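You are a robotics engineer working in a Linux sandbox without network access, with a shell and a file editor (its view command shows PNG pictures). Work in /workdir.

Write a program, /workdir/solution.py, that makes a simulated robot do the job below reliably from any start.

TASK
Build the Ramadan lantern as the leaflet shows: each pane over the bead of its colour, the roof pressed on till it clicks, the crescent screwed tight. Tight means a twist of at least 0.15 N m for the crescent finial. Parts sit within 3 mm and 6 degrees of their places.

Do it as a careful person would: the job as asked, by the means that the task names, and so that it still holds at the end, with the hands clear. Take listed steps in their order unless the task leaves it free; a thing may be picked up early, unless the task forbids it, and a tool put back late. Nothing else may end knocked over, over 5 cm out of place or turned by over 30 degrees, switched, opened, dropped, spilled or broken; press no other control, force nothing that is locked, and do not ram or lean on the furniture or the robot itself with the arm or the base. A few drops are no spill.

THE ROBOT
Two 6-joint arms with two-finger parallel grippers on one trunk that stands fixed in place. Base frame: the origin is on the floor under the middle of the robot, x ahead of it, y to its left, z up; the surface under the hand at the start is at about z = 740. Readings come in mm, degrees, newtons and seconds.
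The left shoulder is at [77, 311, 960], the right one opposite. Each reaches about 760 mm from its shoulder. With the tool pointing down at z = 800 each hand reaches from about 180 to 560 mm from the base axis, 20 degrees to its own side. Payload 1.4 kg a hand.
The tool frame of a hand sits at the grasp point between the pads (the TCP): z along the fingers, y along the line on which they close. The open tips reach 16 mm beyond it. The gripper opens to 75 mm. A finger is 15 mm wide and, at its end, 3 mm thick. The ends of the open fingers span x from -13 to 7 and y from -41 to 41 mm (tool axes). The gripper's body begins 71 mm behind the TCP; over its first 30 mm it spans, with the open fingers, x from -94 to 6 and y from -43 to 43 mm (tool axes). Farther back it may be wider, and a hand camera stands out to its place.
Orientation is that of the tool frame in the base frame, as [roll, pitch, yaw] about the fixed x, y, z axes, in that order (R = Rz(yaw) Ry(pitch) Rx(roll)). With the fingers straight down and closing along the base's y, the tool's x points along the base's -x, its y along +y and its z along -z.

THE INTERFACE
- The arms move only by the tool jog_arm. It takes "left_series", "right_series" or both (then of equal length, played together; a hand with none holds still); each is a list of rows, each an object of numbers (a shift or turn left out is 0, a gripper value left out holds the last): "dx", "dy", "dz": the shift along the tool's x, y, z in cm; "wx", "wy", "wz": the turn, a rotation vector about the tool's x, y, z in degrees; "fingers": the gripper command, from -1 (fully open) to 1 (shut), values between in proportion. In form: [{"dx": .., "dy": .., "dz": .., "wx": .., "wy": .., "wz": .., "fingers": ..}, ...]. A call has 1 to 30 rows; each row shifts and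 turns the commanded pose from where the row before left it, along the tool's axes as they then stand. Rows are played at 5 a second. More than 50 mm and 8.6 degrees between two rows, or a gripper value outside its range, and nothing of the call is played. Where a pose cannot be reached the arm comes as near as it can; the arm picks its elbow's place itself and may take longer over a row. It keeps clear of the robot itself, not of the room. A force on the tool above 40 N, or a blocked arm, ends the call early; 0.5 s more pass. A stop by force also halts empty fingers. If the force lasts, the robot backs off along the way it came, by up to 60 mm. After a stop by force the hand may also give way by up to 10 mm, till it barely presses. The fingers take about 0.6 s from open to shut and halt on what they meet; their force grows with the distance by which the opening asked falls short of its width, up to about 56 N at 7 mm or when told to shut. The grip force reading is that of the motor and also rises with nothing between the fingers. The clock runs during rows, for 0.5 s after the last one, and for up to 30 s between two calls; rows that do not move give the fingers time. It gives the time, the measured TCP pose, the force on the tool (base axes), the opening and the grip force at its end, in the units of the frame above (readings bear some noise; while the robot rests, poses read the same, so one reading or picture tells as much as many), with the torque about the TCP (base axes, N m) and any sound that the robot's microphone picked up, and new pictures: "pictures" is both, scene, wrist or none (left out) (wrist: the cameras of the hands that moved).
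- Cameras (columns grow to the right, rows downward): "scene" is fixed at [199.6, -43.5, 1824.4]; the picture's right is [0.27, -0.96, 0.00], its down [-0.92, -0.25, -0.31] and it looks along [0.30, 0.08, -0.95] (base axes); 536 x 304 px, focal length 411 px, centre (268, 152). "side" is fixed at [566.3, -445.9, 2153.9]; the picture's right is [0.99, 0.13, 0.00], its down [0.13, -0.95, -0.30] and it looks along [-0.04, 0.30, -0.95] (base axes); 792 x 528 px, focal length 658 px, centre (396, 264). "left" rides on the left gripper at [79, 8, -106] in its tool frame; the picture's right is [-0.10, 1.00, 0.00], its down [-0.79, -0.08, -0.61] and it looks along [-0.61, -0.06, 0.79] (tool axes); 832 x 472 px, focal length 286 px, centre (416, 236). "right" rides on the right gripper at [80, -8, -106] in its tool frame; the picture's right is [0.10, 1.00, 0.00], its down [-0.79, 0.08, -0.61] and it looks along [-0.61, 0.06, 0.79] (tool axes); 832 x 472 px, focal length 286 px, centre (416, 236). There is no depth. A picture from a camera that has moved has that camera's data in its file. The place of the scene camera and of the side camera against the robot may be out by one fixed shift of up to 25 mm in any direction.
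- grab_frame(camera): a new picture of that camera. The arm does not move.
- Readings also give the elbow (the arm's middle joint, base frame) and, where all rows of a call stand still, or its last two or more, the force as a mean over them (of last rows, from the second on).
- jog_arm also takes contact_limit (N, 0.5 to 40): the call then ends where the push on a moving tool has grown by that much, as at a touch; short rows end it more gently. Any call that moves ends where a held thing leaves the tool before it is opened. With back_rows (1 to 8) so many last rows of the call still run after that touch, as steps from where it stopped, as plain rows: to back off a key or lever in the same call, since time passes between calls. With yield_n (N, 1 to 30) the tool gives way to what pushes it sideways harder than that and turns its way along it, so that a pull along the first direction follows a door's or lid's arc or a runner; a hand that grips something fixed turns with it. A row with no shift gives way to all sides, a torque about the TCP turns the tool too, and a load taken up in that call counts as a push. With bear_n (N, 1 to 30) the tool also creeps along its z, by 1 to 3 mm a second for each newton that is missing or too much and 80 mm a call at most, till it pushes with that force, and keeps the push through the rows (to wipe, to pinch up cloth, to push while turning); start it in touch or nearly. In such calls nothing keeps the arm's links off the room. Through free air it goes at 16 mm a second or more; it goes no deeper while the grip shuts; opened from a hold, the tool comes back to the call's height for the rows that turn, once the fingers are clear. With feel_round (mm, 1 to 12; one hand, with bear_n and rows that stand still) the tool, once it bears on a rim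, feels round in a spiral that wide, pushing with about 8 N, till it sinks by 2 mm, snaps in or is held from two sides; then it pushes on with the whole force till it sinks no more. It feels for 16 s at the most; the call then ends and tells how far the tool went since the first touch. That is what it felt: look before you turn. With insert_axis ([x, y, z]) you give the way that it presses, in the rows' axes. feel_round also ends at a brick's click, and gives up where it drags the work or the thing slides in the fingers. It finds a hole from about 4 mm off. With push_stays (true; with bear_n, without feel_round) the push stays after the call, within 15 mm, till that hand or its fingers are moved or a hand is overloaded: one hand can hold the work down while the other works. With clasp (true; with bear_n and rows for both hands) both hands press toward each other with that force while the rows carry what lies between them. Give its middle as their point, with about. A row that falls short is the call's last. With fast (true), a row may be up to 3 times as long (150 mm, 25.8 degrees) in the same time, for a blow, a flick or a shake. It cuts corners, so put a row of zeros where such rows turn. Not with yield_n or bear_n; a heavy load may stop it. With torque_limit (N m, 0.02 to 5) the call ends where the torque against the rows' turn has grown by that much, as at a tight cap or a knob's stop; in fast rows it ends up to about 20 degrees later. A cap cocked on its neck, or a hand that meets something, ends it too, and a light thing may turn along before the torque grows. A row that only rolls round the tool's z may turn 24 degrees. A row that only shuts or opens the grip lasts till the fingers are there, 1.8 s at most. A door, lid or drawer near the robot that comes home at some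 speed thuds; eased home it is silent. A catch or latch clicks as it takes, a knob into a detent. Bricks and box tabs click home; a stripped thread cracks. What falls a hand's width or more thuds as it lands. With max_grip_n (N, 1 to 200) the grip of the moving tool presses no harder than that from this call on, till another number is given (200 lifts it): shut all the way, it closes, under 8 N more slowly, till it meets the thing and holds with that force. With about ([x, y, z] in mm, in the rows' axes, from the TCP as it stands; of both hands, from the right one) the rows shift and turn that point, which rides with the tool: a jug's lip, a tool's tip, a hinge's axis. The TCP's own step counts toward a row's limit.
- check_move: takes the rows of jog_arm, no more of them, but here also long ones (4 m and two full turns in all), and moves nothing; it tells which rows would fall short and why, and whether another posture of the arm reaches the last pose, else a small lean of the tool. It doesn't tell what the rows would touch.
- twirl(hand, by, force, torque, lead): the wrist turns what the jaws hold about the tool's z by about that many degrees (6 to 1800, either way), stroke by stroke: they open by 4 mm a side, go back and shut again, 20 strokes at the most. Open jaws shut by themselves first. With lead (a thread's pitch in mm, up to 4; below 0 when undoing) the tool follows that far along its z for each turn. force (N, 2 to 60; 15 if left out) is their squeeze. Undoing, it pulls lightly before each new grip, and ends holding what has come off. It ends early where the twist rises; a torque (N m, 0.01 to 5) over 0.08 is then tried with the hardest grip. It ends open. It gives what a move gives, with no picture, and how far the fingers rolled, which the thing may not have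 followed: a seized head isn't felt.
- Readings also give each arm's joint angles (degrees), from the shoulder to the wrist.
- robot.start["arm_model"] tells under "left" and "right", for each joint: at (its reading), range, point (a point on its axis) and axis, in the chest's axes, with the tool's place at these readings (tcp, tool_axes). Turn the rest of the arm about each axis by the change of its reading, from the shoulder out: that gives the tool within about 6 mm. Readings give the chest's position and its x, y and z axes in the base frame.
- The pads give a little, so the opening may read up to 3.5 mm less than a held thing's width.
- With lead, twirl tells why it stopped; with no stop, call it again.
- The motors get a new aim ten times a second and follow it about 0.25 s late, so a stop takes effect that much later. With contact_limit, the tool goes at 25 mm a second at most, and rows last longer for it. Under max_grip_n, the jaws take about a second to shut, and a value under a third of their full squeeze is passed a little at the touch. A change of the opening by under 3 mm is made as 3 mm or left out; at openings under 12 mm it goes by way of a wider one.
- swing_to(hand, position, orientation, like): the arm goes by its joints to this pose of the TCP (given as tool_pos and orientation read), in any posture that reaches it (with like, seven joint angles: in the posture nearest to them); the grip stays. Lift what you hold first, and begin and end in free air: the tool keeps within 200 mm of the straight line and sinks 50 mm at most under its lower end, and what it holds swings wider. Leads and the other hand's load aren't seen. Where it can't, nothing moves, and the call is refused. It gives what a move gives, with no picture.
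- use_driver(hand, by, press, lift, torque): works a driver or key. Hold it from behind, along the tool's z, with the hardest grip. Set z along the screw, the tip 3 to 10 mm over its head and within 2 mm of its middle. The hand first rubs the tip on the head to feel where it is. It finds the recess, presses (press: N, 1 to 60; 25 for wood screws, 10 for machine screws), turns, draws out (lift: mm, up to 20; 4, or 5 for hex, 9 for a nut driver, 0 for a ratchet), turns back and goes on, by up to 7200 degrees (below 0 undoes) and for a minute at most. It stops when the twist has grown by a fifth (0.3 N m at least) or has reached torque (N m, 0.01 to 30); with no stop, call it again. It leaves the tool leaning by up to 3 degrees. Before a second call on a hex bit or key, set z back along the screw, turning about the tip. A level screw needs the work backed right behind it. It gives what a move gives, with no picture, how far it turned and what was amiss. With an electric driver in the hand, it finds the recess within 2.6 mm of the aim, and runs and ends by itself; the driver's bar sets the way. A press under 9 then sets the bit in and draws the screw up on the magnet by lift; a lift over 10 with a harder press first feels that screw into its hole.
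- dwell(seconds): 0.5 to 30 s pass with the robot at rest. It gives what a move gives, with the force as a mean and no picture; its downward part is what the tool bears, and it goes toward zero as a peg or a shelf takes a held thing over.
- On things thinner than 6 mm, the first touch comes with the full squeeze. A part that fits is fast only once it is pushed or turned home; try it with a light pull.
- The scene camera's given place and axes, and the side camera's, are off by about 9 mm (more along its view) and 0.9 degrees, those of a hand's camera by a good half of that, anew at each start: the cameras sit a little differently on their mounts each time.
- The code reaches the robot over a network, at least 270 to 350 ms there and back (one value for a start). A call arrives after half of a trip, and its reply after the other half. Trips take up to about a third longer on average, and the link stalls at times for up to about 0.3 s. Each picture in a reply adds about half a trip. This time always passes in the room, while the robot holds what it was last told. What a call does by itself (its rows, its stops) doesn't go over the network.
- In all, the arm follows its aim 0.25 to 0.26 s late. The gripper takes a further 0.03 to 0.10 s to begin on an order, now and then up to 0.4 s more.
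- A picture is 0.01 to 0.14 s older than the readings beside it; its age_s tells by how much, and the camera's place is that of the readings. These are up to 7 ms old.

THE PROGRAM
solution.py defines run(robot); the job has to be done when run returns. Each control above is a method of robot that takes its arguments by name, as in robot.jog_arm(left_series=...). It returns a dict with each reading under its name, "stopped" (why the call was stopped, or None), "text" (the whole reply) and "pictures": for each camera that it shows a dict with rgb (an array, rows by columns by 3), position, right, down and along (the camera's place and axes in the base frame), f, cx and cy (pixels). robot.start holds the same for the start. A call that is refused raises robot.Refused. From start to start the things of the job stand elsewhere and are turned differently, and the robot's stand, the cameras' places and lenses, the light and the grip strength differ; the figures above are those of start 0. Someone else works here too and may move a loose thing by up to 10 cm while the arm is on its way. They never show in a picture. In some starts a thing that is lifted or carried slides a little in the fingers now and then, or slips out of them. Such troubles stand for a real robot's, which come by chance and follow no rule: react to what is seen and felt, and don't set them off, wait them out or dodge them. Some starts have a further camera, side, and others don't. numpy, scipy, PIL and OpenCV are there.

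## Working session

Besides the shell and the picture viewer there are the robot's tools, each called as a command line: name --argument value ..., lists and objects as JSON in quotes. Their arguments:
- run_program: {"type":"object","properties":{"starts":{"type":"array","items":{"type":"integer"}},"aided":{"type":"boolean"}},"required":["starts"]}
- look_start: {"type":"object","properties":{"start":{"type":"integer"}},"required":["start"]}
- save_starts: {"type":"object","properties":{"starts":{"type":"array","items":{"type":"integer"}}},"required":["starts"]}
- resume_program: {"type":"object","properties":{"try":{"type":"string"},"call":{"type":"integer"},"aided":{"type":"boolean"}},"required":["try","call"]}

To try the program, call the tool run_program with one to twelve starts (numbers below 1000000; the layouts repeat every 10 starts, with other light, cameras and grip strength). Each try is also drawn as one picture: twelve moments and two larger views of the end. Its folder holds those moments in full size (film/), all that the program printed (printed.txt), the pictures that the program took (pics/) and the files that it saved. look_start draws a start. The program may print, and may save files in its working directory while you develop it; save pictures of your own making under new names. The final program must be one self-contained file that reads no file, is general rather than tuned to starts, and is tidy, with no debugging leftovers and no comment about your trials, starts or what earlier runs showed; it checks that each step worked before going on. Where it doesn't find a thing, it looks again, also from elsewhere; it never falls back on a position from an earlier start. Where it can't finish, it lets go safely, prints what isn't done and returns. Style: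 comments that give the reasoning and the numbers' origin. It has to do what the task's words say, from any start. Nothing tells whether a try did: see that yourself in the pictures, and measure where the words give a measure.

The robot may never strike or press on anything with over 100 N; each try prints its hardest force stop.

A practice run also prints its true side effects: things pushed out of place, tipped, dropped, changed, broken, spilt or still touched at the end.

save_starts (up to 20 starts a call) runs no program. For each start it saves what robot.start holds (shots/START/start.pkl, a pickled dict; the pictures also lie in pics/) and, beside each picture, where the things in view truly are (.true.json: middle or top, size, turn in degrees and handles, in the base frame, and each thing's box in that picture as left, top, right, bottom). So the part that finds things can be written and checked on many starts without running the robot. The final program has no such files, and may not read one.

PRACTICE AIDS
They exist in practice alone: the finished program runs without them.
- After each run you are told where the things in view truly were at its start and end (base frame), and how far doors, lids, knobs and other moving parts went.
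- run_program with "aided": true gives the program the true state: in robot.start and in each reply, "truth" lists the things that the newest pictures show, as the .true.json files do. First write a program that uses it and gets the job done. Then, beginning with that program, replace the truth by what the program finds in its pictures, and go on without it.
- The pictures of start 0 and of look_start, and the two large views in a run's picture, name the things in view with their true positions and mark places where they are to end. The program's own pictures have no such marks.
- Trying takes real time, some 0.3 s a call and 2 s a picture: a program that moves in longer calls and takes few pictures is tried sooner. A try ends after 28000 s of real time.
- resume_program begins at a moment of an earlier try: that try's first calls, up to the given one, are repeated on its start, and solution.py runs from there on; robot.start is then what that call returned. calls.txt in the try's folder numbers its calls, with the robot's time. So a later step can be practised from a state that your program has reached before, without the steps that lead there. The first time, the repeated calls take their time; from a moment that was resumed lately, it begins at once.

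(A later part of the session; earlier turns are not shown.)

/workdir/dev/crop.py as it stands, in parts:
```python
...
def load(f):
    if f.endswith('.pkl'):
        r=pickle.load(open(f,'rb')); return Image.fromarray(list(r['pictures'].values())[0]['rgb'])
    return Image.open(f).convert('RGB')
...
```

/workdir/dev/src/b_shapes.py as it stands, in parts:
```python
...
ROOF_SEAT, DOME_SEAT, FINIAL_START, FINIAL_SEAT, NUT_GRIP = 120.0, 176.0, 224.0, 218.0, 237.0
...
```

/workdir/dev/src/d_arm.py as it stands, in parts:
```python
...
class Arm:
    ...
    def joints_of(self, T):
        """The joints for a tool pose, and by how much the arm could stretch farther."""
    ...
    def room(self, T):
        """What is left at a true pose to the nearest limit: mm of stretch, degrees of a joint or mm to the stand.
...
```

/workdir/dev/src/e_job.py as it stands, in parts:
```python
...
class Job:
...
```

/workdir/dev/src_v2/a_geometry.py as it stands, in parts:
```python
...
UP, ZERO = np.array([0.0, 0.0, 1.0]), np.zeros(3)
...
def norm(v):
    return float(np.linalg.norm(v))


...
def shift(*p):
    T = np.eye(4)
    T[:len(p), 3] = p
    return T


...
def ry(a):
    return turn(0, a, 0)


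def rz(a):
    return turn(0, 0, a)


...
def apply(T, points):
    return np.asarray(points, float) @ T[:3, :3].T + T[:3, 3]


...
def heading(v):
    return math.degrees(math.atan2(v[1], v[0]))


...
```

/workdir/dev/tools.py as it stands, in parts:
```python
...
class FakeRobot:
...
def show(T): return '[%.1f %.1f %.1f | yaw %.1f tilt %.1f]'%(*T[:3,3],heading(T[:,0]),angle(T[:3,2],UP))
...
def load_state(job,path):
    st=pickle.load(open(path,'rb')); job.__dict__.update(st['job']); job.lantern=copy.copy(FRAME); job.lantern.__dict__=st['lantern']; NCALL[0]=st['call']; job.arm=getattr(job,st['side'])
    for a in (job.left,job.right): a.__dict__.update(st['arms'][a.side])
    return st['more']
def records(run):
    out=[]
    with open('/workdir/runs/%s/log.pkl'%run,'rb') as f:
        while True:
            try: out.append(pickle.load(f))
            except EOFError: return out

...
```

```bash
cd /workdir/dev; cat src/b_shapes.py; cat tools.py; cat lib.py; ls /workdir/runs | tail -12
```

```text
# ---------------------------------------------------------------- shapes

GLASS = ('red', 'green', 'blue')  # in the leaflet's order
PAINTS = (*GLASS, 'brass', 'copper', 'wax')


class Shape:
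    """A rigid thing: points along its edges, spots of known colour, and the convex solids that can hide them."""

    def __init__(self, name, height):
        self.name = name
        self.middle = np.array([0, 0, height / 2])
        self.marks = np.zeros((0, 5, 3))
        self.limbs = np.zeros((0, 7))  # radius, height, slope and tone of a turned surface
        self.spots = np.zeros((0, 4))  # a point on the surface and its place in PAINTS
        self.solids = []

    def mark(self, point, direction, facing=(ZERO, ZERO), tone=ZERO):
        """An edge point. It shows only from the side of both facing normals.

        tone, where it is known, is how the colour changes across the edge toward its right-hand side.
        """
        self.marks = np.r_[self.marks, [[point, unit(direction), tone, *facing]]]

    def line(self, a, b, count, T=np.eye(4)):
        a, b = apply(T, [a, b])
        for f in (np.arange(count) + 0.5) / count:
            self.mark(a + f * (b - a), b - a)

    def circle(self, radius, z, count, T=np.eye(4)):
        for a in np.arange(count) * 360 / count:
            self.mark(apply(T @ rz(a), [radius, 0, z]), (T @ rz(a))[:3, 1])

    def plate_edge(self, point, outward, half, tone=ZERO):
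        """A point on the outline of a plate in the x-z plane: its near corner, or the far one where the wall shows."""
        for face in (np.array([0, 1.0, 0]), np.array([0, -1.0, 0])):
            for wall in (1, -1):
                self.mark(point - wall * half * face, np.cross(outward, face), (face, wall * outward), tone)

    def paint(self, name, points, around=1):
        """Spots of one colour, repeated so many times round the axis."""
        for a in np.arange(around) * 360 / around:
            self.spots = np.r_[self.spots, np.c_[apply(rz(a), points), [PAINTS.index(name)] * len(points)]]

    def solid(self, corners, T=np.eye(4)):
        planes = ConvexHull(apply(T, corners)).equations
        self.solids.append(planes[np.unique(planes.round(3), axis=0, return_index=True)[1]])

    def box(self, xs, ys, zs):
        self.solid([(x, y, z) for x in xs for y in ys for z in zs])

    def turned(self, profile, count, tone=ZERO):
        """A convex body of revolution from (radius, height) pairs; its outline depends on the eye."""
        for a, b in zip(np.array(profile, float), np.array(profile[1:], float)):
            along = [[*(a + f * (b - a)), *unit(b - a), *tone] for f in (np.arange(count) + 0.5) / count]
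            self.limbs = np.r_[self.limbs, along]
        self.solid([apply(rz(a), [r, 0, z]) for a in range(0, 360, 20) for r, z in profile])

    def joined(self, other, T, edges):
        """This shape with another one fixed to it at T; a turned surface has to stand on the axis."""
        s = copy.copy(self)
        s.solids = self.solids + [planes @ inverse(T) for planes in other.solids]
        s.spots = np.r_[self.spots, np.c_[apply(T, other.spots[:, :3]), other.spots[:, 3]]]
        if edges:
            marks = other.marks.copy()
            marks[:, 0], marks[:, [1, 3, 4]] = apply(T, marks[:, 0]), marks[:, [1, 3, 4]] @ T[:3, :3].T
            s.marks, s.limbs = np.r_[s.marks, marks], np.r_[s.limbs, other.limbs + [0, T[2, 3], 0, 0, 0, 0, 0]]
        return s

    def gaps(self, points):
        """About how far each point lies outside the solids."""
        return np.min([(points @ planes[:, :3].T + planes[:, 3]).max(1) for planes in self.solids], axis=0)

    def edges(self, eye):
        """Point, direction and tone of each edge point that faces an eye given in the thing's own axes."""
        facing = np.einsum('nkj,nj->nk', self.marks[:, 3:], eye - self.marks[:, 0]).min(1) >= 0
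        found = [self.marks[facing, :3]]
        r, z, dr, dz = self.limbs.T[:4]
        grazing = (r + dr / dz * (eye[2] - z)) / max(norm(eye[:2]), 1e-6)
        r, z, dr, dz, tone, grazing = (v[abs(grazing) < 1] for v in (r, z, dr, dz, self.limbs[:, 4:], grazing))
        for side in (1, -1):
            a = math.atan2(eye[1], eye[0]) + side * np.arccos(grazing)
            c, s = np.cos(a), np.sin(a)
            found.append(np.c_[r * c, r * s, z, dr * c, dr * s, dz, -side * tone].reshape(-1, 3, 3))
        return np.concatenate(found)

    def hides(self, eye, points, grow):
        """Which points lie behind the solids, these being grown by so much."""
        hidden = np.zeros(len(points), bool)
        for planes in self.solids:
            rate = (points - eye) @ planes[:, :3].T + 1e-9
            cross = (grow - planes[:, :3] @ eye - planes[:, 3]) / rate
            enter = np.where(rate < 0, cross, 0).max(1)
            hidden |= enter < np.minimum(np.where(rate > 0, cross, 1).min(1), 1)
        return hidden


# All sizes below were measured on the parts. Each part's origin is the middle of its underside.
# The six faces of the frame and of the roof look along y, turned by multiples of 60 degrees.
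HEX = math.tan(math.pi / 6)  # half a side for each mm of apothem
FLOOR, POST_TOP, PANE_APOTHEM = 24.0, 128.0, 52.0
PANE_HEIGHT, CANDLE_HEIGHT, DOME_HEIGHT = 102.0, 86.0, 42.0
ROOF_STEP, STUD_TIP = 61.3, 112.0
# Heights in the lantern. The crescent's nut drops 8 onto the stud and is then screwed down by 6.
ROOF_SEAT, DOME_SEAT, FINIAL_START, FINIAL_SEAT, NUT_GRIP = 120.0, 176.0, 224.0, 218.0, 237.0
# Changes of colour in View.tones (brightness, redness, yellowness): onto brass, onto wax, and from brass onto glass.
BRASS_TONE, WAX_TONE = unit([0, 0.25, 1]), unit([1, 0, -0.5])
GLASS_TONES = {'red': unit([0, 1, -0.3]), 'green': unit([0, -1, -0.2]), 'blue': unit([0, -0.1, -1])}


def frame_shape():
    s = Shape('frame', POST_TOP)
    s.solid([apply(rz(60 * k), [a * HEX, a, z]) for k in range(6) for a, z in ((75, 0), (75, 6), (60, FLOOR))])
    for k in range(6):
        face = rz(60 * k)
        for a, z, count in ((75, 0, 14), (75, 6, 14), (60, FLOOR, 10)):
            s.line([-a * HEX, a, z], [a * HEX, a, z], count, face)
        s.line([75 * HEX, 75, 6], [60 * HEX, 60, FLOOR], 4, face)
        s.line([57 * HEX, 57, FLOOR], [57 * HEX, 57, POST_TOP], 14, face)
        for side in (1, -1):
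            # A post holds a pane between two lips, whose tops slope inward to lead it in.
            for back, groove in ((57, 54.5), (47, 49.5)):
                lip = ((back, FLOOR), (back, POST_TOP), (0.8 * back + 0.2 * groove, POST_TOP),
                       (groove, POST_TOP - 6), (groove, FLOOR))
                s.solid([(side * x, a, z) for a, z in lip for x in (21, a * HEX)], face)
                s.line([side * 21, back, FLOOR], [side * 21, back, POST_TOP], 14, face)
                s.line([side * 21, back, POST_TOP], [side * back * HEX, back, POST_TOP], 4, face)
            s.solid([(side * x, a, z) for a in (49.5, 54.5) for x, z in
                     ((26.5, FLOOR), (26.5, POST_TOP - 6), (a * HEX, FLOOR), (a * HEX, POST_TOP))], face)
    s.turned([(14.3, FLOOR), (14.3, 46)], 4)
    for radius, z in ((14.3, FLOOR), (14.3, 46), (12.4, 46)):
        s.circle(radius, z, 16)
    s.paint('brass', [(-22, 68, 15), (22, 68, 15), (0, 32, FLOOR), (25, 57, 60), (-25, 57, 100)], 6)
    return s


def bead(colour):
    """The bead on the frame's slope under the first face."""
    s = Shape(colour + ' bead', 0)
    s.paint(colour, [(x, 74 + y, 19 - y) for x in (-2, 2) for y in (-1.5, 1.5)])
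    return s


def roof_shape():
    s = Shape('roof', STUD_TIP)
    s.solid([apply(rz(60 * k), [a * HEX, a, z]) for k in range(6) for a, z in ((61, 0), (61, 10.7), (23.2, 38.7))])
    for k in range(6):
        face = rz(60 * k)
        for z in (0, 10.7):
            s.line([-61 * HEX, 61, z], [61 * HEX, 61, z], 16, face)
        s.line([61 * HEX, 61, 0], [61 * HEX, 61, 10.7], 2, face)
        s.line([61 * HEX, 61, 10.7], [23.2 * HEX, 23.2, 38.7], 12, face)
        for a, z, row in ((50.7, 18.5, (-14, 0, 14)), (41.8, 25.1, (-7, 7)), (33.8, 31.1, (0,))):
            for x in row:
                s.circle(1.7, 0, 4, face @ shift(x, a, z) @ rx(-36.5))
    for radius, low, high in ((23.1, 38.7, 56), (19, 56, ROOF_STEP)):
        s.turned([(radius, low), (radius, high)], 4)
        s.circle(radius, high, 24)
    s.turned([(2.4, ROOF_STEP), (2.4, STUD_TIP - 1)], 14)
    s.paint('brass', [(-22, 56, 15), (22, 56, 15), (0, 28, 36), (0, 23.1, 48)], 6)
    return s


def dome_shape():
    s = Shape('dome', DOME_HEIGHT)
    s.turned([(23.8, 0), (26.9, 5), (27.7, 13), (28, 20.4), (24.2, 28), (17.6, 35), (8.8, DOME_HEIGHT)], 4)
    for radius, z, count in ((23.8, 0, 36), (28, 20.4, 40), (3.5, DOME_HEIGHT, 14)):
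        s.circle(radius, z, count)
    s.paint('copper', [(27.7, 0, 12), (24.2, 0, 28), (14, 0, 38)], 10)
    return s


def finial_shape():
    s = Shape('finial', 54)
    s.turned([(12.2, 0), (12.2, 15)], 8)
    s.turned([(12.2, 15), (6.7, 20)], 3)
    s.turned([(6.7, 20), (2.9, 25)], 3)
    s.circle(12.2, 0, 28)
    s.circle(12.2, 15, 28)
    # The crescent is a plate in the x-z plane, bounded by an outer and an inner arc.
    for radius, z, reach, outward in ((16, 39.6, 130, 1), (12.15, 44.3, 100, -1)):
        for a in np.radians(np.linspace(-reach, reach, 22)):
            ray = np.array([math.sin(a), 0, -math.cos(a)])
            s.plate_edge(radius * ray + z * UP, outward * ray, 1.6)
    s.paint('brass', [(12.2, 0, 4), (12.2, 0, 11), (8, 0, 19)], 6)
    s.paint('brass', [(0, 0, 28), (6, 0, 29), (11, 0, 33)], 2)
    return s


def pane_shape(colour, hidden=0.0):
    """A pane in its brass rim, 4 wide and 4 thick; hidden is how much of its foot a rack covers."""
    s = Shape(colour + ' pane', PANE_HEIGHT)
    borders = [(np.array([x, 0, z]), unit([x, 0, 0])) for x in (-26, 26) for z in np.linspace(hidden + 6, 96, 18)]
    for z, outward in ((PANE_HEIGHT, UP), (0, -UP))[:1 if hidden else 2]:
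        borders += [(np.array([x, 0, z]), outward) for x in np.linspace(-20, 20, 14)]
    for point, outward in borders:
        s.plate_edge(point, outward, 2, BRASS_TONE)
        for face in (np.array([0, 1.0, 0]), np.array([0, -1.0, 0])):
            for wall, depth in ((1, 2.0), (-1, 1.2)):  # the glass ends at the rim's corner, or at the foot of its wall
                s.mark(point - 3.9 * outward + depth * face, np.cross(outward, face), (face, wall * outward), GLASS_TONES[colour])
    s.box((-26, 26), (-1.2, 1.2), (0, PANE_HEIGHT))
    s.paint(colour, [(x, 1.7, z) for x in (-17, 0, 17) for z in np.linspace(hidden + 10, 93, 5)], 2)
    return s


def candle_shape(hidden=0.0):
    s = Shape('candle', CANDLE_HEIGHT)
    s.turned([(10, hidden), (10, CANDLE_HEIGHT - 2)], 24, WAX_TONE)
    s.circle(10, CANDLE_HEIGHT - 2, 28)
    s.paint('wax', [(10, 0, z) for z in np.linspace(hidden + 8, 78, 5)], 6)
    if not hidden:
        s.circle(10, 0, 24)
    return s


def hand_shape(width):
    """The fingers' outlines as the hand's own camera sees them, and what of the hand blocks its view."""
    s = Shape('hand', 0)
    outline = ((-37.3, 0, -30), (-7.6, 0, 14.2), (5.6, 0, 15), (5.6, 2.7, 15), (8.1, 5.9, -14.8), (9.8, 18.7, -50))
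    for side in (1, -1):
        finger = np.diag([1.0, side, 1, 1]) @ shift(0, width / 2)
        for a, b, count in zip(outline, outline[1:], (14, 4, 2, 10, 12)):
            s.line(a, b, count, finger)
        s.solid([*outline, (-7.6, 2.7, 14.2), (-64, 0, -70), (11, 0, -70), (11, 22, -70)], finger)
    s.box((-94, 12), (-60, 60), (-170, -64))
    return s


FRAME, ROOF, DOME, FINIAL = frame_shape(), roof_shape(), dome_shape(), finial_shape()
CANDLE, HELD_UP_CANDLE = candle_shape(), candle_shape(20)
PANES = {colour: pane_shape(colour) for colour in GLASS}
RACKED_PANES = {colour: pane_shape(colour, 20) for colour in GLASS}

def overlay(view,things,box=None,sc=3,solid=True):
    E=[view.edges(s,T,solid=solid)[1:3] for s,T in things]; U=np.concatenate([e[0] for e in E])
    if box is None: box=(*np.maximum(U.min(0)-15,0).astype(int),*(U.max(0)+15).astype(int)) if len(U) else (0,0,832,472)
    img=cv2.resize((255*(view.rgb[box[1]:box[3],box[0]:box[2]]/255.)**.7).astype(np.uint8),None,fx=sc,fy=sc,interpolation=cv2.INTER_CUBIC)
    for (u,n),col in zip(E,[(0,255,255),(255,0,255),(255,255,255),(0,255,0)]*9):
        for a,b in zip(u,n):
            q=(a-box[:2]+.5)*sc-.5; t=np.array([b[1],-b[0]])*1.5
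            cv2.line(img,tuple(((q-t)*16).astype(int)),tuple(((q+t)*16).astype(int)),col,1,cv2.LINE_AA,4)
    return img
def sheet(ims,nc,out):
    w=max(i.shape[1] for i in ims); h=max(i.shape[0] for i in ims); W=np.zeros((h*((len(ims)+nc-1)//nc),w*nc,3),np.uint8)
    for k,i in enumerate(ims): W[(k//nc)*h:(k//nc)*h+i.shape[0],(k%nc)*w:(k%nc)*w+i.shape[1]]=i
    cv2.imwrite(out,W[...,::-1])
class FakeRobot:
    def __init__(s,rep): s.start=rep
def arm_of(rep,side=None):
    if isinstance(rep,str): rep=pickle.load(open(rep,'rb'))
    return Arm(FakeRobot(rep),side or list(rep['pictures'])[0])
def truth(rep,name): return [t for t in rep.get('truth',[]) if name in t['name']]
def tpose(t): return shift(*t['centre'])@rz(t['yaw'])@rx(t['tilt'])@shift(0,0,-t['size'][2]/2)
def show(T): return '[%.1f %.1f %.1f | yaw %.1f tilt %.1f]'%(*T[:3,3],heading(T[:,0]),angle(T[:3,2],UP))
# ---- run-time logging
KNOWN=set(); NCALL=[0]
def log(*a):
    print('#%d'%NCALL[0],*[round(x,2) if isinstance(x,float) else x for x in a],flush=True)
def note(kind,**k):
    with open('log.pkl','ab') as f: pickle.dump(dict(kind=kind,call=NCALL[0],**k),f)
class Logged:
    def __init__(s,robot): s.r=robot; s.start=robot.start; s.Refused=robot.Refused; s.truth={}; s.keep(robot.start)
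    def keep(s,rep):
        if rep.get('truth'): s.truth=rep['truth']
    def __getattr__(s,name):
        def call(**k):
            rep=getattr(s.r,name)(**k); NCALL[0]+=1; s.keep(rep)
            note('call',name=name,args=k,rep={a:b for a,b in rep.items() if a!='pictures'})
            if rep.get('stopped'): log('STOP',rep['stopped'])
            extra=[l for l in rep['text'].split('\n') if not l.startswith(('time','left_','right_','chest','truth')) and l.strip() and 'picture' not in l and 'joints allow' not in l and l!='taken']
            if extra and not rep.get('stopped'): log('TEXT',' / '.join(extra)[:300])
            return rep
        return call
def instrument():
    fit0=View.fit; play0=Arm.play; view0=Arm.view
    def view(s):
        v=view0(s); v.tag=(NCALL[0],s.side,s.width,s.tool); cv2.imwrite('v%03d_%s.png'%v.tag[:2],v.rgb[...,::-1],[16,1]); return v
    def fit(s,shape,guess,*a,**k):
        f=fit0(s,shape,guess,*a,**k)
        key=(shape.name,len(shape.marks),len(shape.solids),float(shape.limbs.sum()))
        if key not in KNOWN: KNOWN.add(key); note('shape',key=key,data=shape.__dict__)
        if f.pose is not None: note('fit',shape=key,name=shape.name,tag=getattr(s,'tag',None),camera=s.camera,f=s.f,guess=guess,pose=f.pose,score=f.score,count=f.count,info=f.info,caller=sys._getframe(1).f_code.co_name)
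        return f
    def play(s,commands,*a,**k):
        r=play0(s,commands,*a,**k); note('play',side=s.side,command=s.command,q=s.q,lag=s.lag,errors=s.errors); return r
    View.fit=fit; Arm.play=play; Arm.view=view
def save_state(job,name,**more):
    st=dict(call=NCALL[0],job={k:v for k,v in job.__dict__.items() if k not in('left','right','lantern','robot','arm')},side=job.arm.side,lantern=job.lantern.__dict__,more=more,
            arms={a.side:{k:v for k,v in a.__dict__.items() if k not in('robot','reply','part')} for a in (job.left,job.right)})
    pickle.dump(st,open('state_%s.pkl'%name,'wb')); log('STATE',name)
def load_state(job,path):
    st=pickle.load(open(path,'rb')); job.__dict__.update(st['job']); job.lantern=copy.copy(FRAME); job.lantern.__dict__=st['lantern']; NCALL[0]=st['call']; job.arm=getattr(job,st['side'])
    for a in (job.left,job.right): a.__dict__.update(st['arms'][a.side])
    return st['more']
def records(run):
    out=[]
    with open('/workdir/runs/%s/log.pkl'%run,'rb') as f:
        while True:
            try: out.append(pickle.load(f))
            except EOFError: return out

def tfit(job,arm,R,name,shape,pick=None,T=None):
    """look at a thing known from the truth and fit it"""
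    if T is None:
        ts=[t for t in R.start['truth']+list(R.truth) if name in t['name'] and 'board' not in t['name']]
        t=pick(ts) if pick else ts[-1]; T=tpose(t)
    c=apply(T,shape.middle)
    P=[outlook(c,d,heading(c-arm.base),e) for d in (250,300,350) for e in (55,45)]
    job.travel(arm,[p for p in P if arm.room(p)>10 and p[2,3]>920][0],job.safe,width=10,pictures='wrist')
    v=arm.view(); C=v.search(shape,[shift(0,0,T[2,3])@shift(*-T[:3,3])@T],T[:2,3],0,keep=1)
    f=v.fit(shape,C[0],5); log(name,f.score,f.count,show(f.pose),show(T)); return f.pose
def first(run,name): 
    import json
    return tpose([t for t in json.load(open('/workdir/shots/%d/pics/000_scene.true.json'%(run%10)))['things'] if name in t['name'] and 'board' not in t['name']][0])

def view_of(run,r):
    """the View of a logged fit"""
    n,side,width,tool=r['tag']; rgb=cv2.imread('/workdir/runs/%s/v%03d_%s.png'%(run,n,side))[...,::-1].copy()
    v=View(dict(rgb=rgb,f=r['f'],cx=416,cy=236),r['camera']); v.blockers.append((hand_shape(width),tool)); v.tag=r['tag']; return v
import glob as _g, os as _o, pickle, time, sys
for _f in sorted(_g.glob('/workdir/dev/src/[a-e]_*.py')): exec(compile(open(_f).read(),_f,'exec'))
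np.set_printoptions(precision=2,suppress=True,linewidth=200)
exec(open('/workdir/dev/tools.py').read())
023_start103
023_start104
024_start110
024_start114
025_start114
026_start114
027_start120
027_start121
027_start122
027_start123
027_start125
027_start127
```

```bash
cd /workdir/runs; for s in 120 121 122 123 125 127; do echo "== $s"; grep -n -A14 "STATE screw" 027_start$s/out.txt | cut -c1-220 | head -18; done
```

```text
== 120
307:#368 STATE screw
308-#369 lantern 0.85 199 [321.6 10.1 739.0 | yaw -24.0 tilt 0.8]
309-#369 inspect 0.84 108 (0.82, array([  -0.64,    0.84,    5.93,   -0.11,   -0.87, -179.08]))
310-screwing the crescent: a pose is out of reach; trying again
311-#373 lantern 0.85 192 [321.6 10.4 739.3 | yaw -23.8 tilt 1.0]
312-#373 inspect 0.84 108 (0.76, array([-0.82,  0.64,  6.08, -0.4 ,  0.11,  0.71]))
313-screwing the crescent: a pose is out of reach; trying again
314-#377 lantern 0.84 191 [320.9 11.2 738.9 | yaw -23.6 tilt 0.8]
315-#377 inspect 0.79 108 (0.76, array([-0.73,  0.23,  6.46, -0.38, -0.03,  3.38]))
316-screwing the crescent: a pose is out of reach; trying again
317-#381 lantern 0.85 195 [321.3 11.1 739.1 | yaw -23.7 tilt 0.8]
318-#381 inspect 0.81 108 (0.76, array([-0.71,  0.56,  6.33, -0.39,  0.04,  1.83]))
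319-screwing the crescent: a pose is out of reach; trying again
320-#385 lantern 0.85 193 [322.4 10.1 738.8 | yaw -23.7 tilt 0.8]
321-#385 inspect 0.84 108 (0.76, array([  -0.56,    0.77,    6.23,    0.07,   -0.71, -179.8 ]))
== 121
306:#383 STATE screw
307-#384 lantern 0.78 196 [308.5 14.9 737.4 | yaw 36.0 tilt 0.7]
308-#384 inspect 0.69 107 (0.94, array([  0.1 ,   0.53,   6.59,   0.32,   0.21, 145.47]))
309-screwing the crescent: a pose is out of reach; trying again
310-#388 lantern 0.78 189 [308.0 15.6 737.3 | yaw 36.1 tilt 1.0]
311-#388 inspect 0.74 107 (0.76, array([ -0.01,   0.54,   7.22,   0.12,   0.85, 143.24]))
312-screwing the crescent: a pose is out of reach; trying again
313-#392 lantern 0.79 193 [307.2 14.8 737.3 | yaw 36.1 tilt 0.5]
314-#392 inspect 0.71 108 (0.76, array([  0.49,   0.38,   6.31,   0.43,  -0.24, 145.11]))
315-screwing the crescent: a pose is out of reach; trying again
316-#396 lantern 0.79 195 [307.8 15.0 737.2 | yaw 36.1 tilt 0.8]
317-#396 inspect 0.72 107 (0.82, array([  0.52,   0.41,   6.16,   0.44,   0.4 , 139.76]))
318-screwing the crescent: a pose is out of reach; trying again
319-#400 lantern 0.76 196 [309.2 15.9 737.3 | yaw 35.9 tilt 0.8]
320-#400 inspect 0.74 108 (0.88, array([  0.29,   0.62,   6.85,   0.41,   0.44, 141.28]))
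== 122
286:#352 STATE screw
287-#353 lantern 0.84 216 [311.2 7.6 739.0 | yaw -21.9 tilt 0.8]
288-#353 inspect 0.75 107 (0.82, array([-0.34,  0.57,  6.63, -0.53, -0.28,  8.79]))
289-screwing the crescent: a pose is out of reach; trying again
290-#357 lantern 0.85 214 [312.0 7.3 739.4 | yaw -21.9 tilt 0.8]
291-#357 inspect 0.79 108 (0.63, array([ -0.47,   0.38,   6.35,   1.  ,  -0.23, 171.56]))
292-screwing the crescent: a pose is out of reach; trying again
293-#361 lantern 0.84 218 [312.9 8.0 739.4 | yaw -22.0 tilt 0.8]
294-#361 inspect 0.75 107 (0.82, array([-0.38,  0.66,  6.54, -0.51, -0.14,  8.77]))
295-screwing the crescent: a pose is out of reach; trying again
296-#365 lantern 0.85 217 [311.5 7.9 739.5 | yaw -21.9 tilt 0.9]
297-#365 inspect 0.75 108 (0.76, array([ -0.52,   0.25,   6.46,   0.33,  -0.05, 149.66]))
298-screwing the crescent: a pose is out of reach; trying again
299-#369 lantern 0.85 217 [312.5 7.5 739.1 | yaw -22.0 tilt 0.8]
300-#369 inspect 0.76 107 (0.88, array([-0.42,  0.51,  6.67, -0.41, -0.19, 10.52]))
== 123
339:#432 STATE screw
340-#433 lantern 0.86 199 [317.6 6.4 739.3 | yaw -20.3 tilt 0.7]
341-#433 inspect 0.89 108 (0.82, array([  0.01,   0.5 ,   6.59,  -0.09,   0.48, 178.76]))
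342-screwing the crescent: a pose is out of reach; trying again
343-#437 lantern 0.87 189 [317.0 6.6 739.6 | yaw -20.2 tilt 0.6]
344-#437 inspect 0.86 108 (0.82, array([  0.17,   0.44,   6.61,   0.12,   0.61, 178.4 ]))
345-screwing the crescent: a pose is out of reach; trying again
346-#441 lantern 0.86 208 [317.6 8.1 740.4 | yaw -20.2 tilt 0.8]
347-#441 inspect 0.88 108 (0.88, array([ 0.19,  0.28,  6.57, -0.31,  0.08,  1.26]))
348-screwing the crescent: a pose is out of reach; trying again
349-#445 lantern 0.85 197 [316.7 8.1 739.8 | yaw -20.1 tilt 0.8]
350-#445 inspect 0.88 108 (0.82, array([ 0.13,  0.23,  6.72, -0.26,  0.2 ,  1.34]))
351-screwing the crescent: a pose is out of reach; trying again
352-#449 lantern 0.85 201 [315.5 7.6 739.9 | yaw -19.9 tilt 0.7]
353-#449 inspect 0.88 108 (0.94, array([-0.11,  0.26,  6.68, -0.27,  0.16,  1.64]))
== 125
331:#404 STATE screw
332-#405 lantern 0.87 209 [324.2 5.7 739.4 | yaw -22.2 tilt 0.5]
333-#405 inspect 0.85 108 (0.82, array([-0.19,  0.44,  6.07, -0.34, -0.23, 14.03]))
334-screwing the crescent: a pose is out of reach; trying again
335-#409 lantern 0.86 211 [324.8 5.4 739.5 | yaw -22.3 tilt 0.6]
336-#409 inspect 0.83 107 (0.82, array([  -0.15,    0.56,    6.01,    0.35,   -0.61, -166.12]))
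337-screwing the crescent: a pose is out of reach; trying again
338-#413 lantern 0.86 216 [325.9 4.5 739.9 | yaw -22.3 tilt 0.4]
339-#413 inspect 0.86 108 (0.82, array([-0.3 ,  0.31,  6.1 , -0.2 , -0.17, 14.42]))
340-screwing the crescent: a pose is out of reach; trying again
341-#417 lantern 0.86 216 [325.3 5.1 740.0 | yaw -22.2 tilt 0.6]
342-#417 inspect 0.85 108 (0.82, array([-0.4 ,  0.66,  6.01, -0.31, -0.26, 14.35]))
343-screwing the crescent: a pose is out of reach; trying again
344-#421 lantern 0.85 216 [325.5 5.9 739.6 | yaw -22.3 tilt 0.6]
345-#421 inspect 0.85 107 (0.82, array([  -0.29,    0.75,    6.15,    0.52,   -0.61, -166.72]))
== 127
1035:#574 STATE screw
1036-#575 TEXT head pan, tilt: [-15.4, 53.1]
1037-#575 lantern 0.88 185 [303.9 0.6 740.5 | yaw -20.9 tilt 0.4]
1038-#575 inspect 0.91 107 (0.76, array([ 0.28, -0.06,  6.17,  0.24,  0.01, 80.79]))
1039-#576 TEXT head pan, tilt: [-15.4, 53.1]
1040-#577 TEXT head pan, tilt: [-15.4, 53.1]
1041-screwing the crescent: a pose is out of reach; trying again
1042-#578 TEXT head pan, tilt: [-15.4, 53.1]
1043-#579 TEXT head pan, tilt: [-15.4, 53.1]
1044-#579 lantern 0.88 190 [303.2 -0.0 740.3 | yaw -21.0 tilt 0.5]
1045-#579 inspect 0.91 108 (0.76, array([ 0.19, -0.22,  6.13,  0.4 , -0.14, 80.01]))
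1046-#580 TEXT head pan, tilt: [-15.4, 53.1]
1047-#581 TEXT head pan, tilt: [-15.4, 53.1]
1048-screwing the crescent: a pose is out of reach; trying again
1049-#582 TEXT head pan, tilt: [-15.4, 53.1]
```

```bash
cd /workdir/dev; cat > g1.py <<'E'
from lib import *
for s in (120,121,122,123,125,127):
    st=pickle.load(open('/workdir/runs/027_start%d/state_screw.pkl'%s,'rb'))
    R=records('027_start%d'%s); rep=[r for r in R if r['kind']=='call'][-1]['rep']
    job=Job(FakeRobot(rep)); load_state(job,'/workdir/runs/027_start%d/state_screw.pkl'%s)
    print(s,job.arm.side,show(job.frame),job.top)
    for arm in (job.right,job.left):
        ahead=heading(job.frame[:3,3]-arm.base); centre=apply(job.frame,NUT_GRIP*UP)
        print('  ',arm.side,arm.errors, round(norm((centre-arm.base)[:2])))
        for rise in (0,30,68):
            print('     ',rise,[round(arm.room(shift(*centre+rise*UP)@rz(ahead+a)@ry(167))) for a in range(-105,106,15)])
E
python g1.py
```

```text
120 right [320.6 10.5 740.0 | yaw -23.8 tilt 0.0] 278.0
   right [ 0.   -0.11  0.46  0.02 -0.46 -1.48  0.02 -0.22 -0.12] 405
      0 [0, 4, 8, 11, 14, 17, 18, 19, 18, 17, 14, 11, 8, 4, 0]
      30 [-8, -4, 0, 3, 6, 9, 10, 11, 10, 9, 6, 3, 0, -4, -8]
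      68 [-22, -18, -13, -9, -6, -3, -2, -1, -2, -3, -6, -9, -13, -18, -22]
   left [ 0.   -0.26  1.02  2.11  0.53 -2.5  -0.1  -0.24  0.  ] 389
      0 [4, 8, 12, 15, 18, 21, 22, 22, 22, 21, 18, 15, 12, 8, 4]
      30 [-3, 0, 4, 8, 11, 13, 15, 15, 15, 13, 11, 8, 4, 0, -3]
      68 [-15, -11, -7, -3, 0, 2, 4, 4, 4, 2, 0, -3, -7, -11, -15]
121 right [306.8 15.3 740.0 | yaw 36.4 tilt 0.0] 278.0
   right [ 0.   -0.08 -0.72 -4.41  1.17 -2.33 -0.01 -0.37 -0.09] 400
      0 [-4, 0, 4, 7, 10, 13, 14, 15, 14, 13, 10, 7, 4, 0, -4]
      30 [-12, -8, -4, 0, 3, 5, 7, 7, 7, 5, 3, 0, -4, -8, -12]
      68 [-25, -21, -16, -12, -9, -6, -5, -4, -5, -6, -9, -12, -16, -21, -25]
   left [-0.    0.64 -1.11  0.88  2.38 -0.13 -0.2   0.22  0.76] 376
      0 [4, 8, 11, 15, 18, 20, 22, 22, 22, 20, 18, 15, 11, 8, 4]
      30 [-3, 0, 4, 8, 11, 13, 14, 15, 14, 13, 11, 8, 4, 0, -3]
      68 [-14, -10, -6, -3, 0, 3, 4, 5, 4, 3, 0, -3, -6, -10, -14]
122 right [310.6 7.9 740.0 | yaw -21.9 tilt 0.0] 278.0
   right [ 0.    0.01  0.41  1.77  2.18 -0.71 -0.31 -0.55 -0.21] 397
      0 [3, 7, 11, 14, 17, 19, 21, 21, 21, 19, 17, 14, 11, 7, 3]
      30 [-5, -1, 3, 6, 10, 12, 13, 14, 13, 12, 10, 6, 3, -1, -5]
      68 [-17, -13, -9, -5, -2, 1, 2, 3, 2, 1, -2, -5, -9, -13, -17]
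   left [ 0.    0.05  0.69  2.92 -0.08 -1.86  0.49 -0.03  0.06] 384
      0 [6, 9, 13, 17, 20, 22, 23, 24, 23, 22, 20, 17, 13, 9, 6]
      30 [-2, 2, 6, 9, 12, 14, 16, 16, 16, 14, 12, 9, 6, 2, -2]
      68 [-13, -9, -5, -2, 1, 4, 5, 6, 5, 4, 1, -2, -5, -9, -13]
123 right [316.4 8.3 740.0 | yaw -20.0 tilt 0.0] 278.0
   right [ 0.    0.42 -0.15  0.59 -1.33 -2.7  -0.29 -0.77  0.14] 401
      0 [1, 5, 9, 12, 15, 18, 19, 20, 19, 18, 15, 12, 9, 5, 1]
      30 [-7, -3, 1, 5, 8, 10, 11, 12, 11, 10, 8, 5, 1, -3, -7]
      68 [-20, -16, -12, -8, -4, -2, 0, 1, 0, -2, -4, -8, -12, -16, -20]
   left [-0.   -0.27  0.41  2.34 -0.47 -1.09  0.92 -0.1   0.38] 388
      0 [4, 8, 12, 15, 18, 21, 22, 23, 22, 21, 18, 15, 12, 8, 4]
      30 [-3, 1, 4, 8, 11, 13, 15, 15, 15, 13, 11, 8, 4, 1, -3]
      68 [-15, -11, -7, -3, 0, 3, 4, 5, 4, 3, 0, -3, -7, -11, -15]
125 right [325.0 6.5 740.0 | yaw -22.1 tilt 0.0] 278.0
   right [-0.   -0.4   1.4   2.57 -1.47 -0.18 -0.45 -0.61 -0.34] 405
      0 [3, 7, 10, 14, 17, 19, 21, 21, 21, 19, 17, 14, 10, 7, 3]
      30 [-5, -2, 2, 6, 9, 12, 13, 14, 13, 12, 9, 6, 2, -2, -5]
      68 [-20, -15, -11, -6, -3, 0, 1, 2, 1, 0, -3, -6, -11, -15, -20]
   left [-0.   -0.4   0.79  0.32  2.82  2.24  0.16 -0.24  0.15] 395
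      0 [2, 5, 9, 13, 16, 18, 19, 20, 19, 18, 16, 13, 9, 5, 2]
      30 [-6, -2, 1, 5, 8, 11, 12, 12, 12, 11, 8, 5, 1, -2, -6]
      68 [-19, -15, -10, -6, -3, -1, 1, 1, 1, -1, -3, -6, -10, -15, -19]
127 left [302.6 -0.2 740.0 | yaw -21.1 tilt 0.0] 278.0
   right [ 0.   -1.31  1.1  -1.63 -0.17  1.97  1.13 -0.54  0.38] 385
      0 [1, 4, 8, 12, 15, 17, 18, 19, 18, 17, 15, 12, 8, 4, 1]
      30 [-7, -3, 1, 4, 7, 10, 11, 12, 11, 10, 7, 4, 1, -3, -7]
      68 [-18, -14, -10, -7, -3, -1, 1, 1, 1, -1, -3, -7, -10, -14, -18]
   left [ 0.    1.2  -0.79  1.56 -0.22  0.9  -0.41  0.06  0.49] 386
      0 [4, 8, 11, 15, 18, 20, 22, 22, 22, 20, 18, 15, 11, 8, 4]
      30 [-4, 0, 4, 7, 10, 13, 14, 15, 14, 13, 10, 7, 4, 0, -4]
      68 [-15, -11, -7, -3, 0, 2, 4, 4, 4, 2, 0, -3, -7, -11, -15]
```

```bash
cd /workdir/dev; cat > g2.py <<'E'
from lib import *
R=records('027_start120'); rep=[r for r in R if r['kind']=='call'][-1]['rep']
arm=Job(FakeRobot(rep)).left
for r in range(240,520,20):
    c=arm.base+r*np.array([0.65,-0.76,0]); c[2]=977; ah=heading(c-arm.base)
    print(r,[round(arm.room(shift(*c)@rz(ah+a)@ry(167)),1) for a in (0,45,90)],[round(arm.room(shift(*c)@rz(ah+90)@ry(p)),1) for p in (150,160,170,180,190,200)], arm.joints_of(shift(*c)@rz(ah+90)@ry(167))[0])
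E
python g2.py; grep -n "" /workdir/runs/027_start125/out.txt | grep -v "held\|TEXT head" | sed -n 1,400p | grep -n -B8 -A8 "not where" | cut -c1-170
```

```text
240 [np.float64(24.7), np.float64(21.0), np.float64(11.9)] [np.float64(7.2), np.float64(10.5), np.float64(12.3), np.float64(13.0), np.float64(12.6), np.float64(11.4)] [-48.03  -7.08 110.64  76.11  13.   -88.53]
260 [np.float64(25.2), np.float64(21.5), np.float64(12.3)] [np.float64(7.8), np.float64(10.9), np.float64(12.7), np.float64(13.3), np.float64(13.0), np.float64(11.7)] [-48.14  -2.72 106.67  75.74  13.   -88.64]
280 [np.float64(25.4), np.float64(21.7), np.float64(12.3)] [np.float64(8.1), np.float64(11.0), np.float64(12.7), np.float64(13.3), np.float64(13.0), np.float64(11.8)] [-48.23   1.63 102.37  75.72  13.   -88.74]
300 [np.float64(25.3), np.float64(21.5), np.float64(12.0)] [np.float64(7.9), np.float64(10.7), np.float64(12.3), np.float64(12.9), np.float64(12.6), np.float64(11.5)] [-48.32   5.99  97.71  76.04  13.   -88.83]
320 [np.float64(24.9), np.float64(20.9), np.float64(11.3)] [np.float64(7.4), np.float64(10.1), np.float64(11.6), np.float64(12.2), np.float64(11.9), np.float64(10.8)] [-48.39  10.38  92.66  76.71  13.   -88.9 ]
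340 [np.float64(24.0), np.float64(20.1), np.float64(10.2)] [np.float64(6.5), np.float64(9.1), np.float64(10.6), np.float64(11.1), np.float64(10.9), np.float64(9.8)] [-48.45  14.86  87.16  77.75  13.   -88.96]
360 [np.float64(22.8), np.float64(18.8), np.float64(8.8)] [np.float64(5.2), np.float64(7.7), np.float64(9.1), np.float64(9.7), np.float64(9.4), np.float64(8.4)] [-48.51  19.46  81.13  79.19  13.   -89.02]
380 [np.float64(21.2), np.float64(17.1), np.float64(6.9)] [np.float64(3.4), np.float64(5.8), np.float64(7.2), np.float64(7.8), np.float64(7.5), np.float64(6.5)] [-48.56  24.29  74.42  81.08  13.   -89.07]
400 [np.float64(19.1), np.float64(14.9), np.float64(4.5)] [np.float64(1.0), np.float64(3.4), np.float64(4.8), np.float64(5.3), np.float64(5.1), np.float64(4.1)] [-48.6   29.44  66.81  83.55  13.   -89.12]
420 [np.float64(16.3), np.float64(12.0), np.float64(1.2)] [np.float64(-2.3), np.float64(0.1), np.float64(1.5), np.float64(2.1), np.float64(1.8), np.float64(0.9)] [-48.64  35.16  57.85  86.8   13.   -89.16]
440 [np.float64(12.6), np.float64(8.0), np.float64(-3.4)] [np.float64(-7.0), np.float64(-4.5), np.float64(-3.0), np.float64(-2.5), np.float64(-2.6), np.float64(-3.6)] [-48.68  41.98  46.47  91.37  13.   -89.2 ]
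460 [np.float64(7.0), np.float64(1.9), np.float64(-11.8)] [np.float64(-17.3), np.float64(-13.4), np.float64(-11.3), np.float64(-10.5), np.float64(-10.6), np.float64(-11.7)] [-48.71  52.34  27.68  99.81  13.   -89.23]
480 [-7.4, -10.4, np.float64(-17.8)] [np.float64(-20.2), np.float64(-18.5), np.float64(-17.6), np.float64(-17.3), np.float64(-17.6), np.float64(-18.4)] [-48.75  60.25  13.76 105.83  13.   -89.27]
500 [-24.8, -27.8, -34.9] [-37.4, -35.7, -34.7, -34.1, -33.9, -34.2] [-48.77  61.29  13.76 104.79  13.   -89.3 ]
3-3:#4 errors [-0.    0.03  0.41  2.73 -1.12 -0.45  0.    0.05 -0.18] [512.2 -137.2 739.9 | yaw -20.0 tilt 0.0]
4-4:#5 lantern 0.83 489 [510.3 -134.5 739.7 | yaw -19.7 tilt 0.6]
5-5:#5 errors [ 0.   -0.95  1.7   2.5  -1.43 -0.17  0.01  0.03 -0.63] [506.9 -139.8 740.3 | yaw -20.0 tilt 0.4]
6-6:#6 lantern 0.85 653 [507.5 -140.3 741.3 | yaw -20.0 tilt 0.3]
7-7:#6 errors [-0.   -0.67  1.31  2.58 -1.32 -0.3   0.47 -0.06 -0.44] [508.8 -139.1 740.3 | yaw -19.9 tilt 0.2]
8-8:#6 merit 9.39
9-9:#7 follow 0.15 523 [508.5 -137.9 739.1 | yaw -18.1 tilt 0.5]
10-10:#7 lantern 0.84 491 [466.9 -77.6 740.7 | yaw -19.0 tilt 0.2]
11:11:bringing the frame near: the lantern is not where it was; trying again
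12-12:#9 lantern 0.85 519 [467.2 -76.1 741.3 | yaw -19.1 tilt 0.1]
13-13:#9 errors [-0.   -0.7   1.44  2.45 -1.34 -0.2   0.34  0.02 -0.53] [467.0 -76.2 740.9 | yaw -19.2 tilt 0.1]
14-14:#9 merit 10.07
15-15:#10 follow 0.85 516 [464.7 -75.9 740.9 | yaw -19.0 tilt 0.2]
16-16:#18 lantern 0.83 557 [322.5 1.8 741.2 | yaw -22.3 tilt 0.2]
17-17:#18 errors [ 0.   -0.65  1.53  2.4  -1.4  -0.08 -0.19 -0.1  -0.65] [322.3 1.1 740.4 | yaw -22.4 tilt 0.1]
18-18:#19 lantern 0.88 524 [321.6 1.1 740.9 | yaw -22.1 tilt 0.5]
19-19:#19 errors [ 0.   -0.65  1.66  2.36 -1.44 -0.14 -0.42 -0.37 -0.74] [321.6 0.4 740.6 | yaw -22.1 tilt 0.4]
--
198-223:#272 plan 68.99 165.0 [ 0.72  1.75 -0.2  -0.03 -0.   -0.26]
199-224:#273 spot roof 0.94 368 [447.4 -395.6 752.1 | yaw 6.7 tilt 0.5]
200-225:#273 plan 69.0 165.0 [-0.37  1.29  0.09 -0.18  0.32 -0.22]
201-226:#281 grip -1.27 46.5 [-2.44 -0.55 -0.74]
202-227:#282 turn 19.61 0
203-229:#283 follow 0.5 131 [336.9 13.4 740.5 | yaw -19.4 tilt 0.3]
204-230:#283 lantern 0.59 114 [342.9 21.0 741.2 | yaw -19.2 tilt 1.2]
205-232:#284 lantern 0.91 281 [322.9 2.3 736.9 | yaw -22.1 tilt 0.5]
206:233:roof: the lantern is not where it was; trying again
207-234:#286 turn 19.49 0
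208-236:#287 follow 0.89 133 [321.7 2.0 741.8 | yaw -22.4 tilt 0.2]
209-237:#287 enter 16.99 [ 3.29  1.43 24.99 -0.06 -0.34  0.34]
210-239:#288 follow 0.94 127 [323.0 1.3 741.4 | yaw -22.5 tilt 0.2]
211-240:#288 enter 3.63 [-0.76  1.51 11.63 -0.06  0.76  0.24]
212-241:#296 sunk 0.27 [-1.16  1.1  -4.73]
213-243:#297 follow 0.94 128 [321.6 2.1 741.0 | yaw -22.3 tilt 0.3]
214-244:#297 enter -4.32 [-0.4  -0.37  3.68 -0.14  1.57 -0.23]
```

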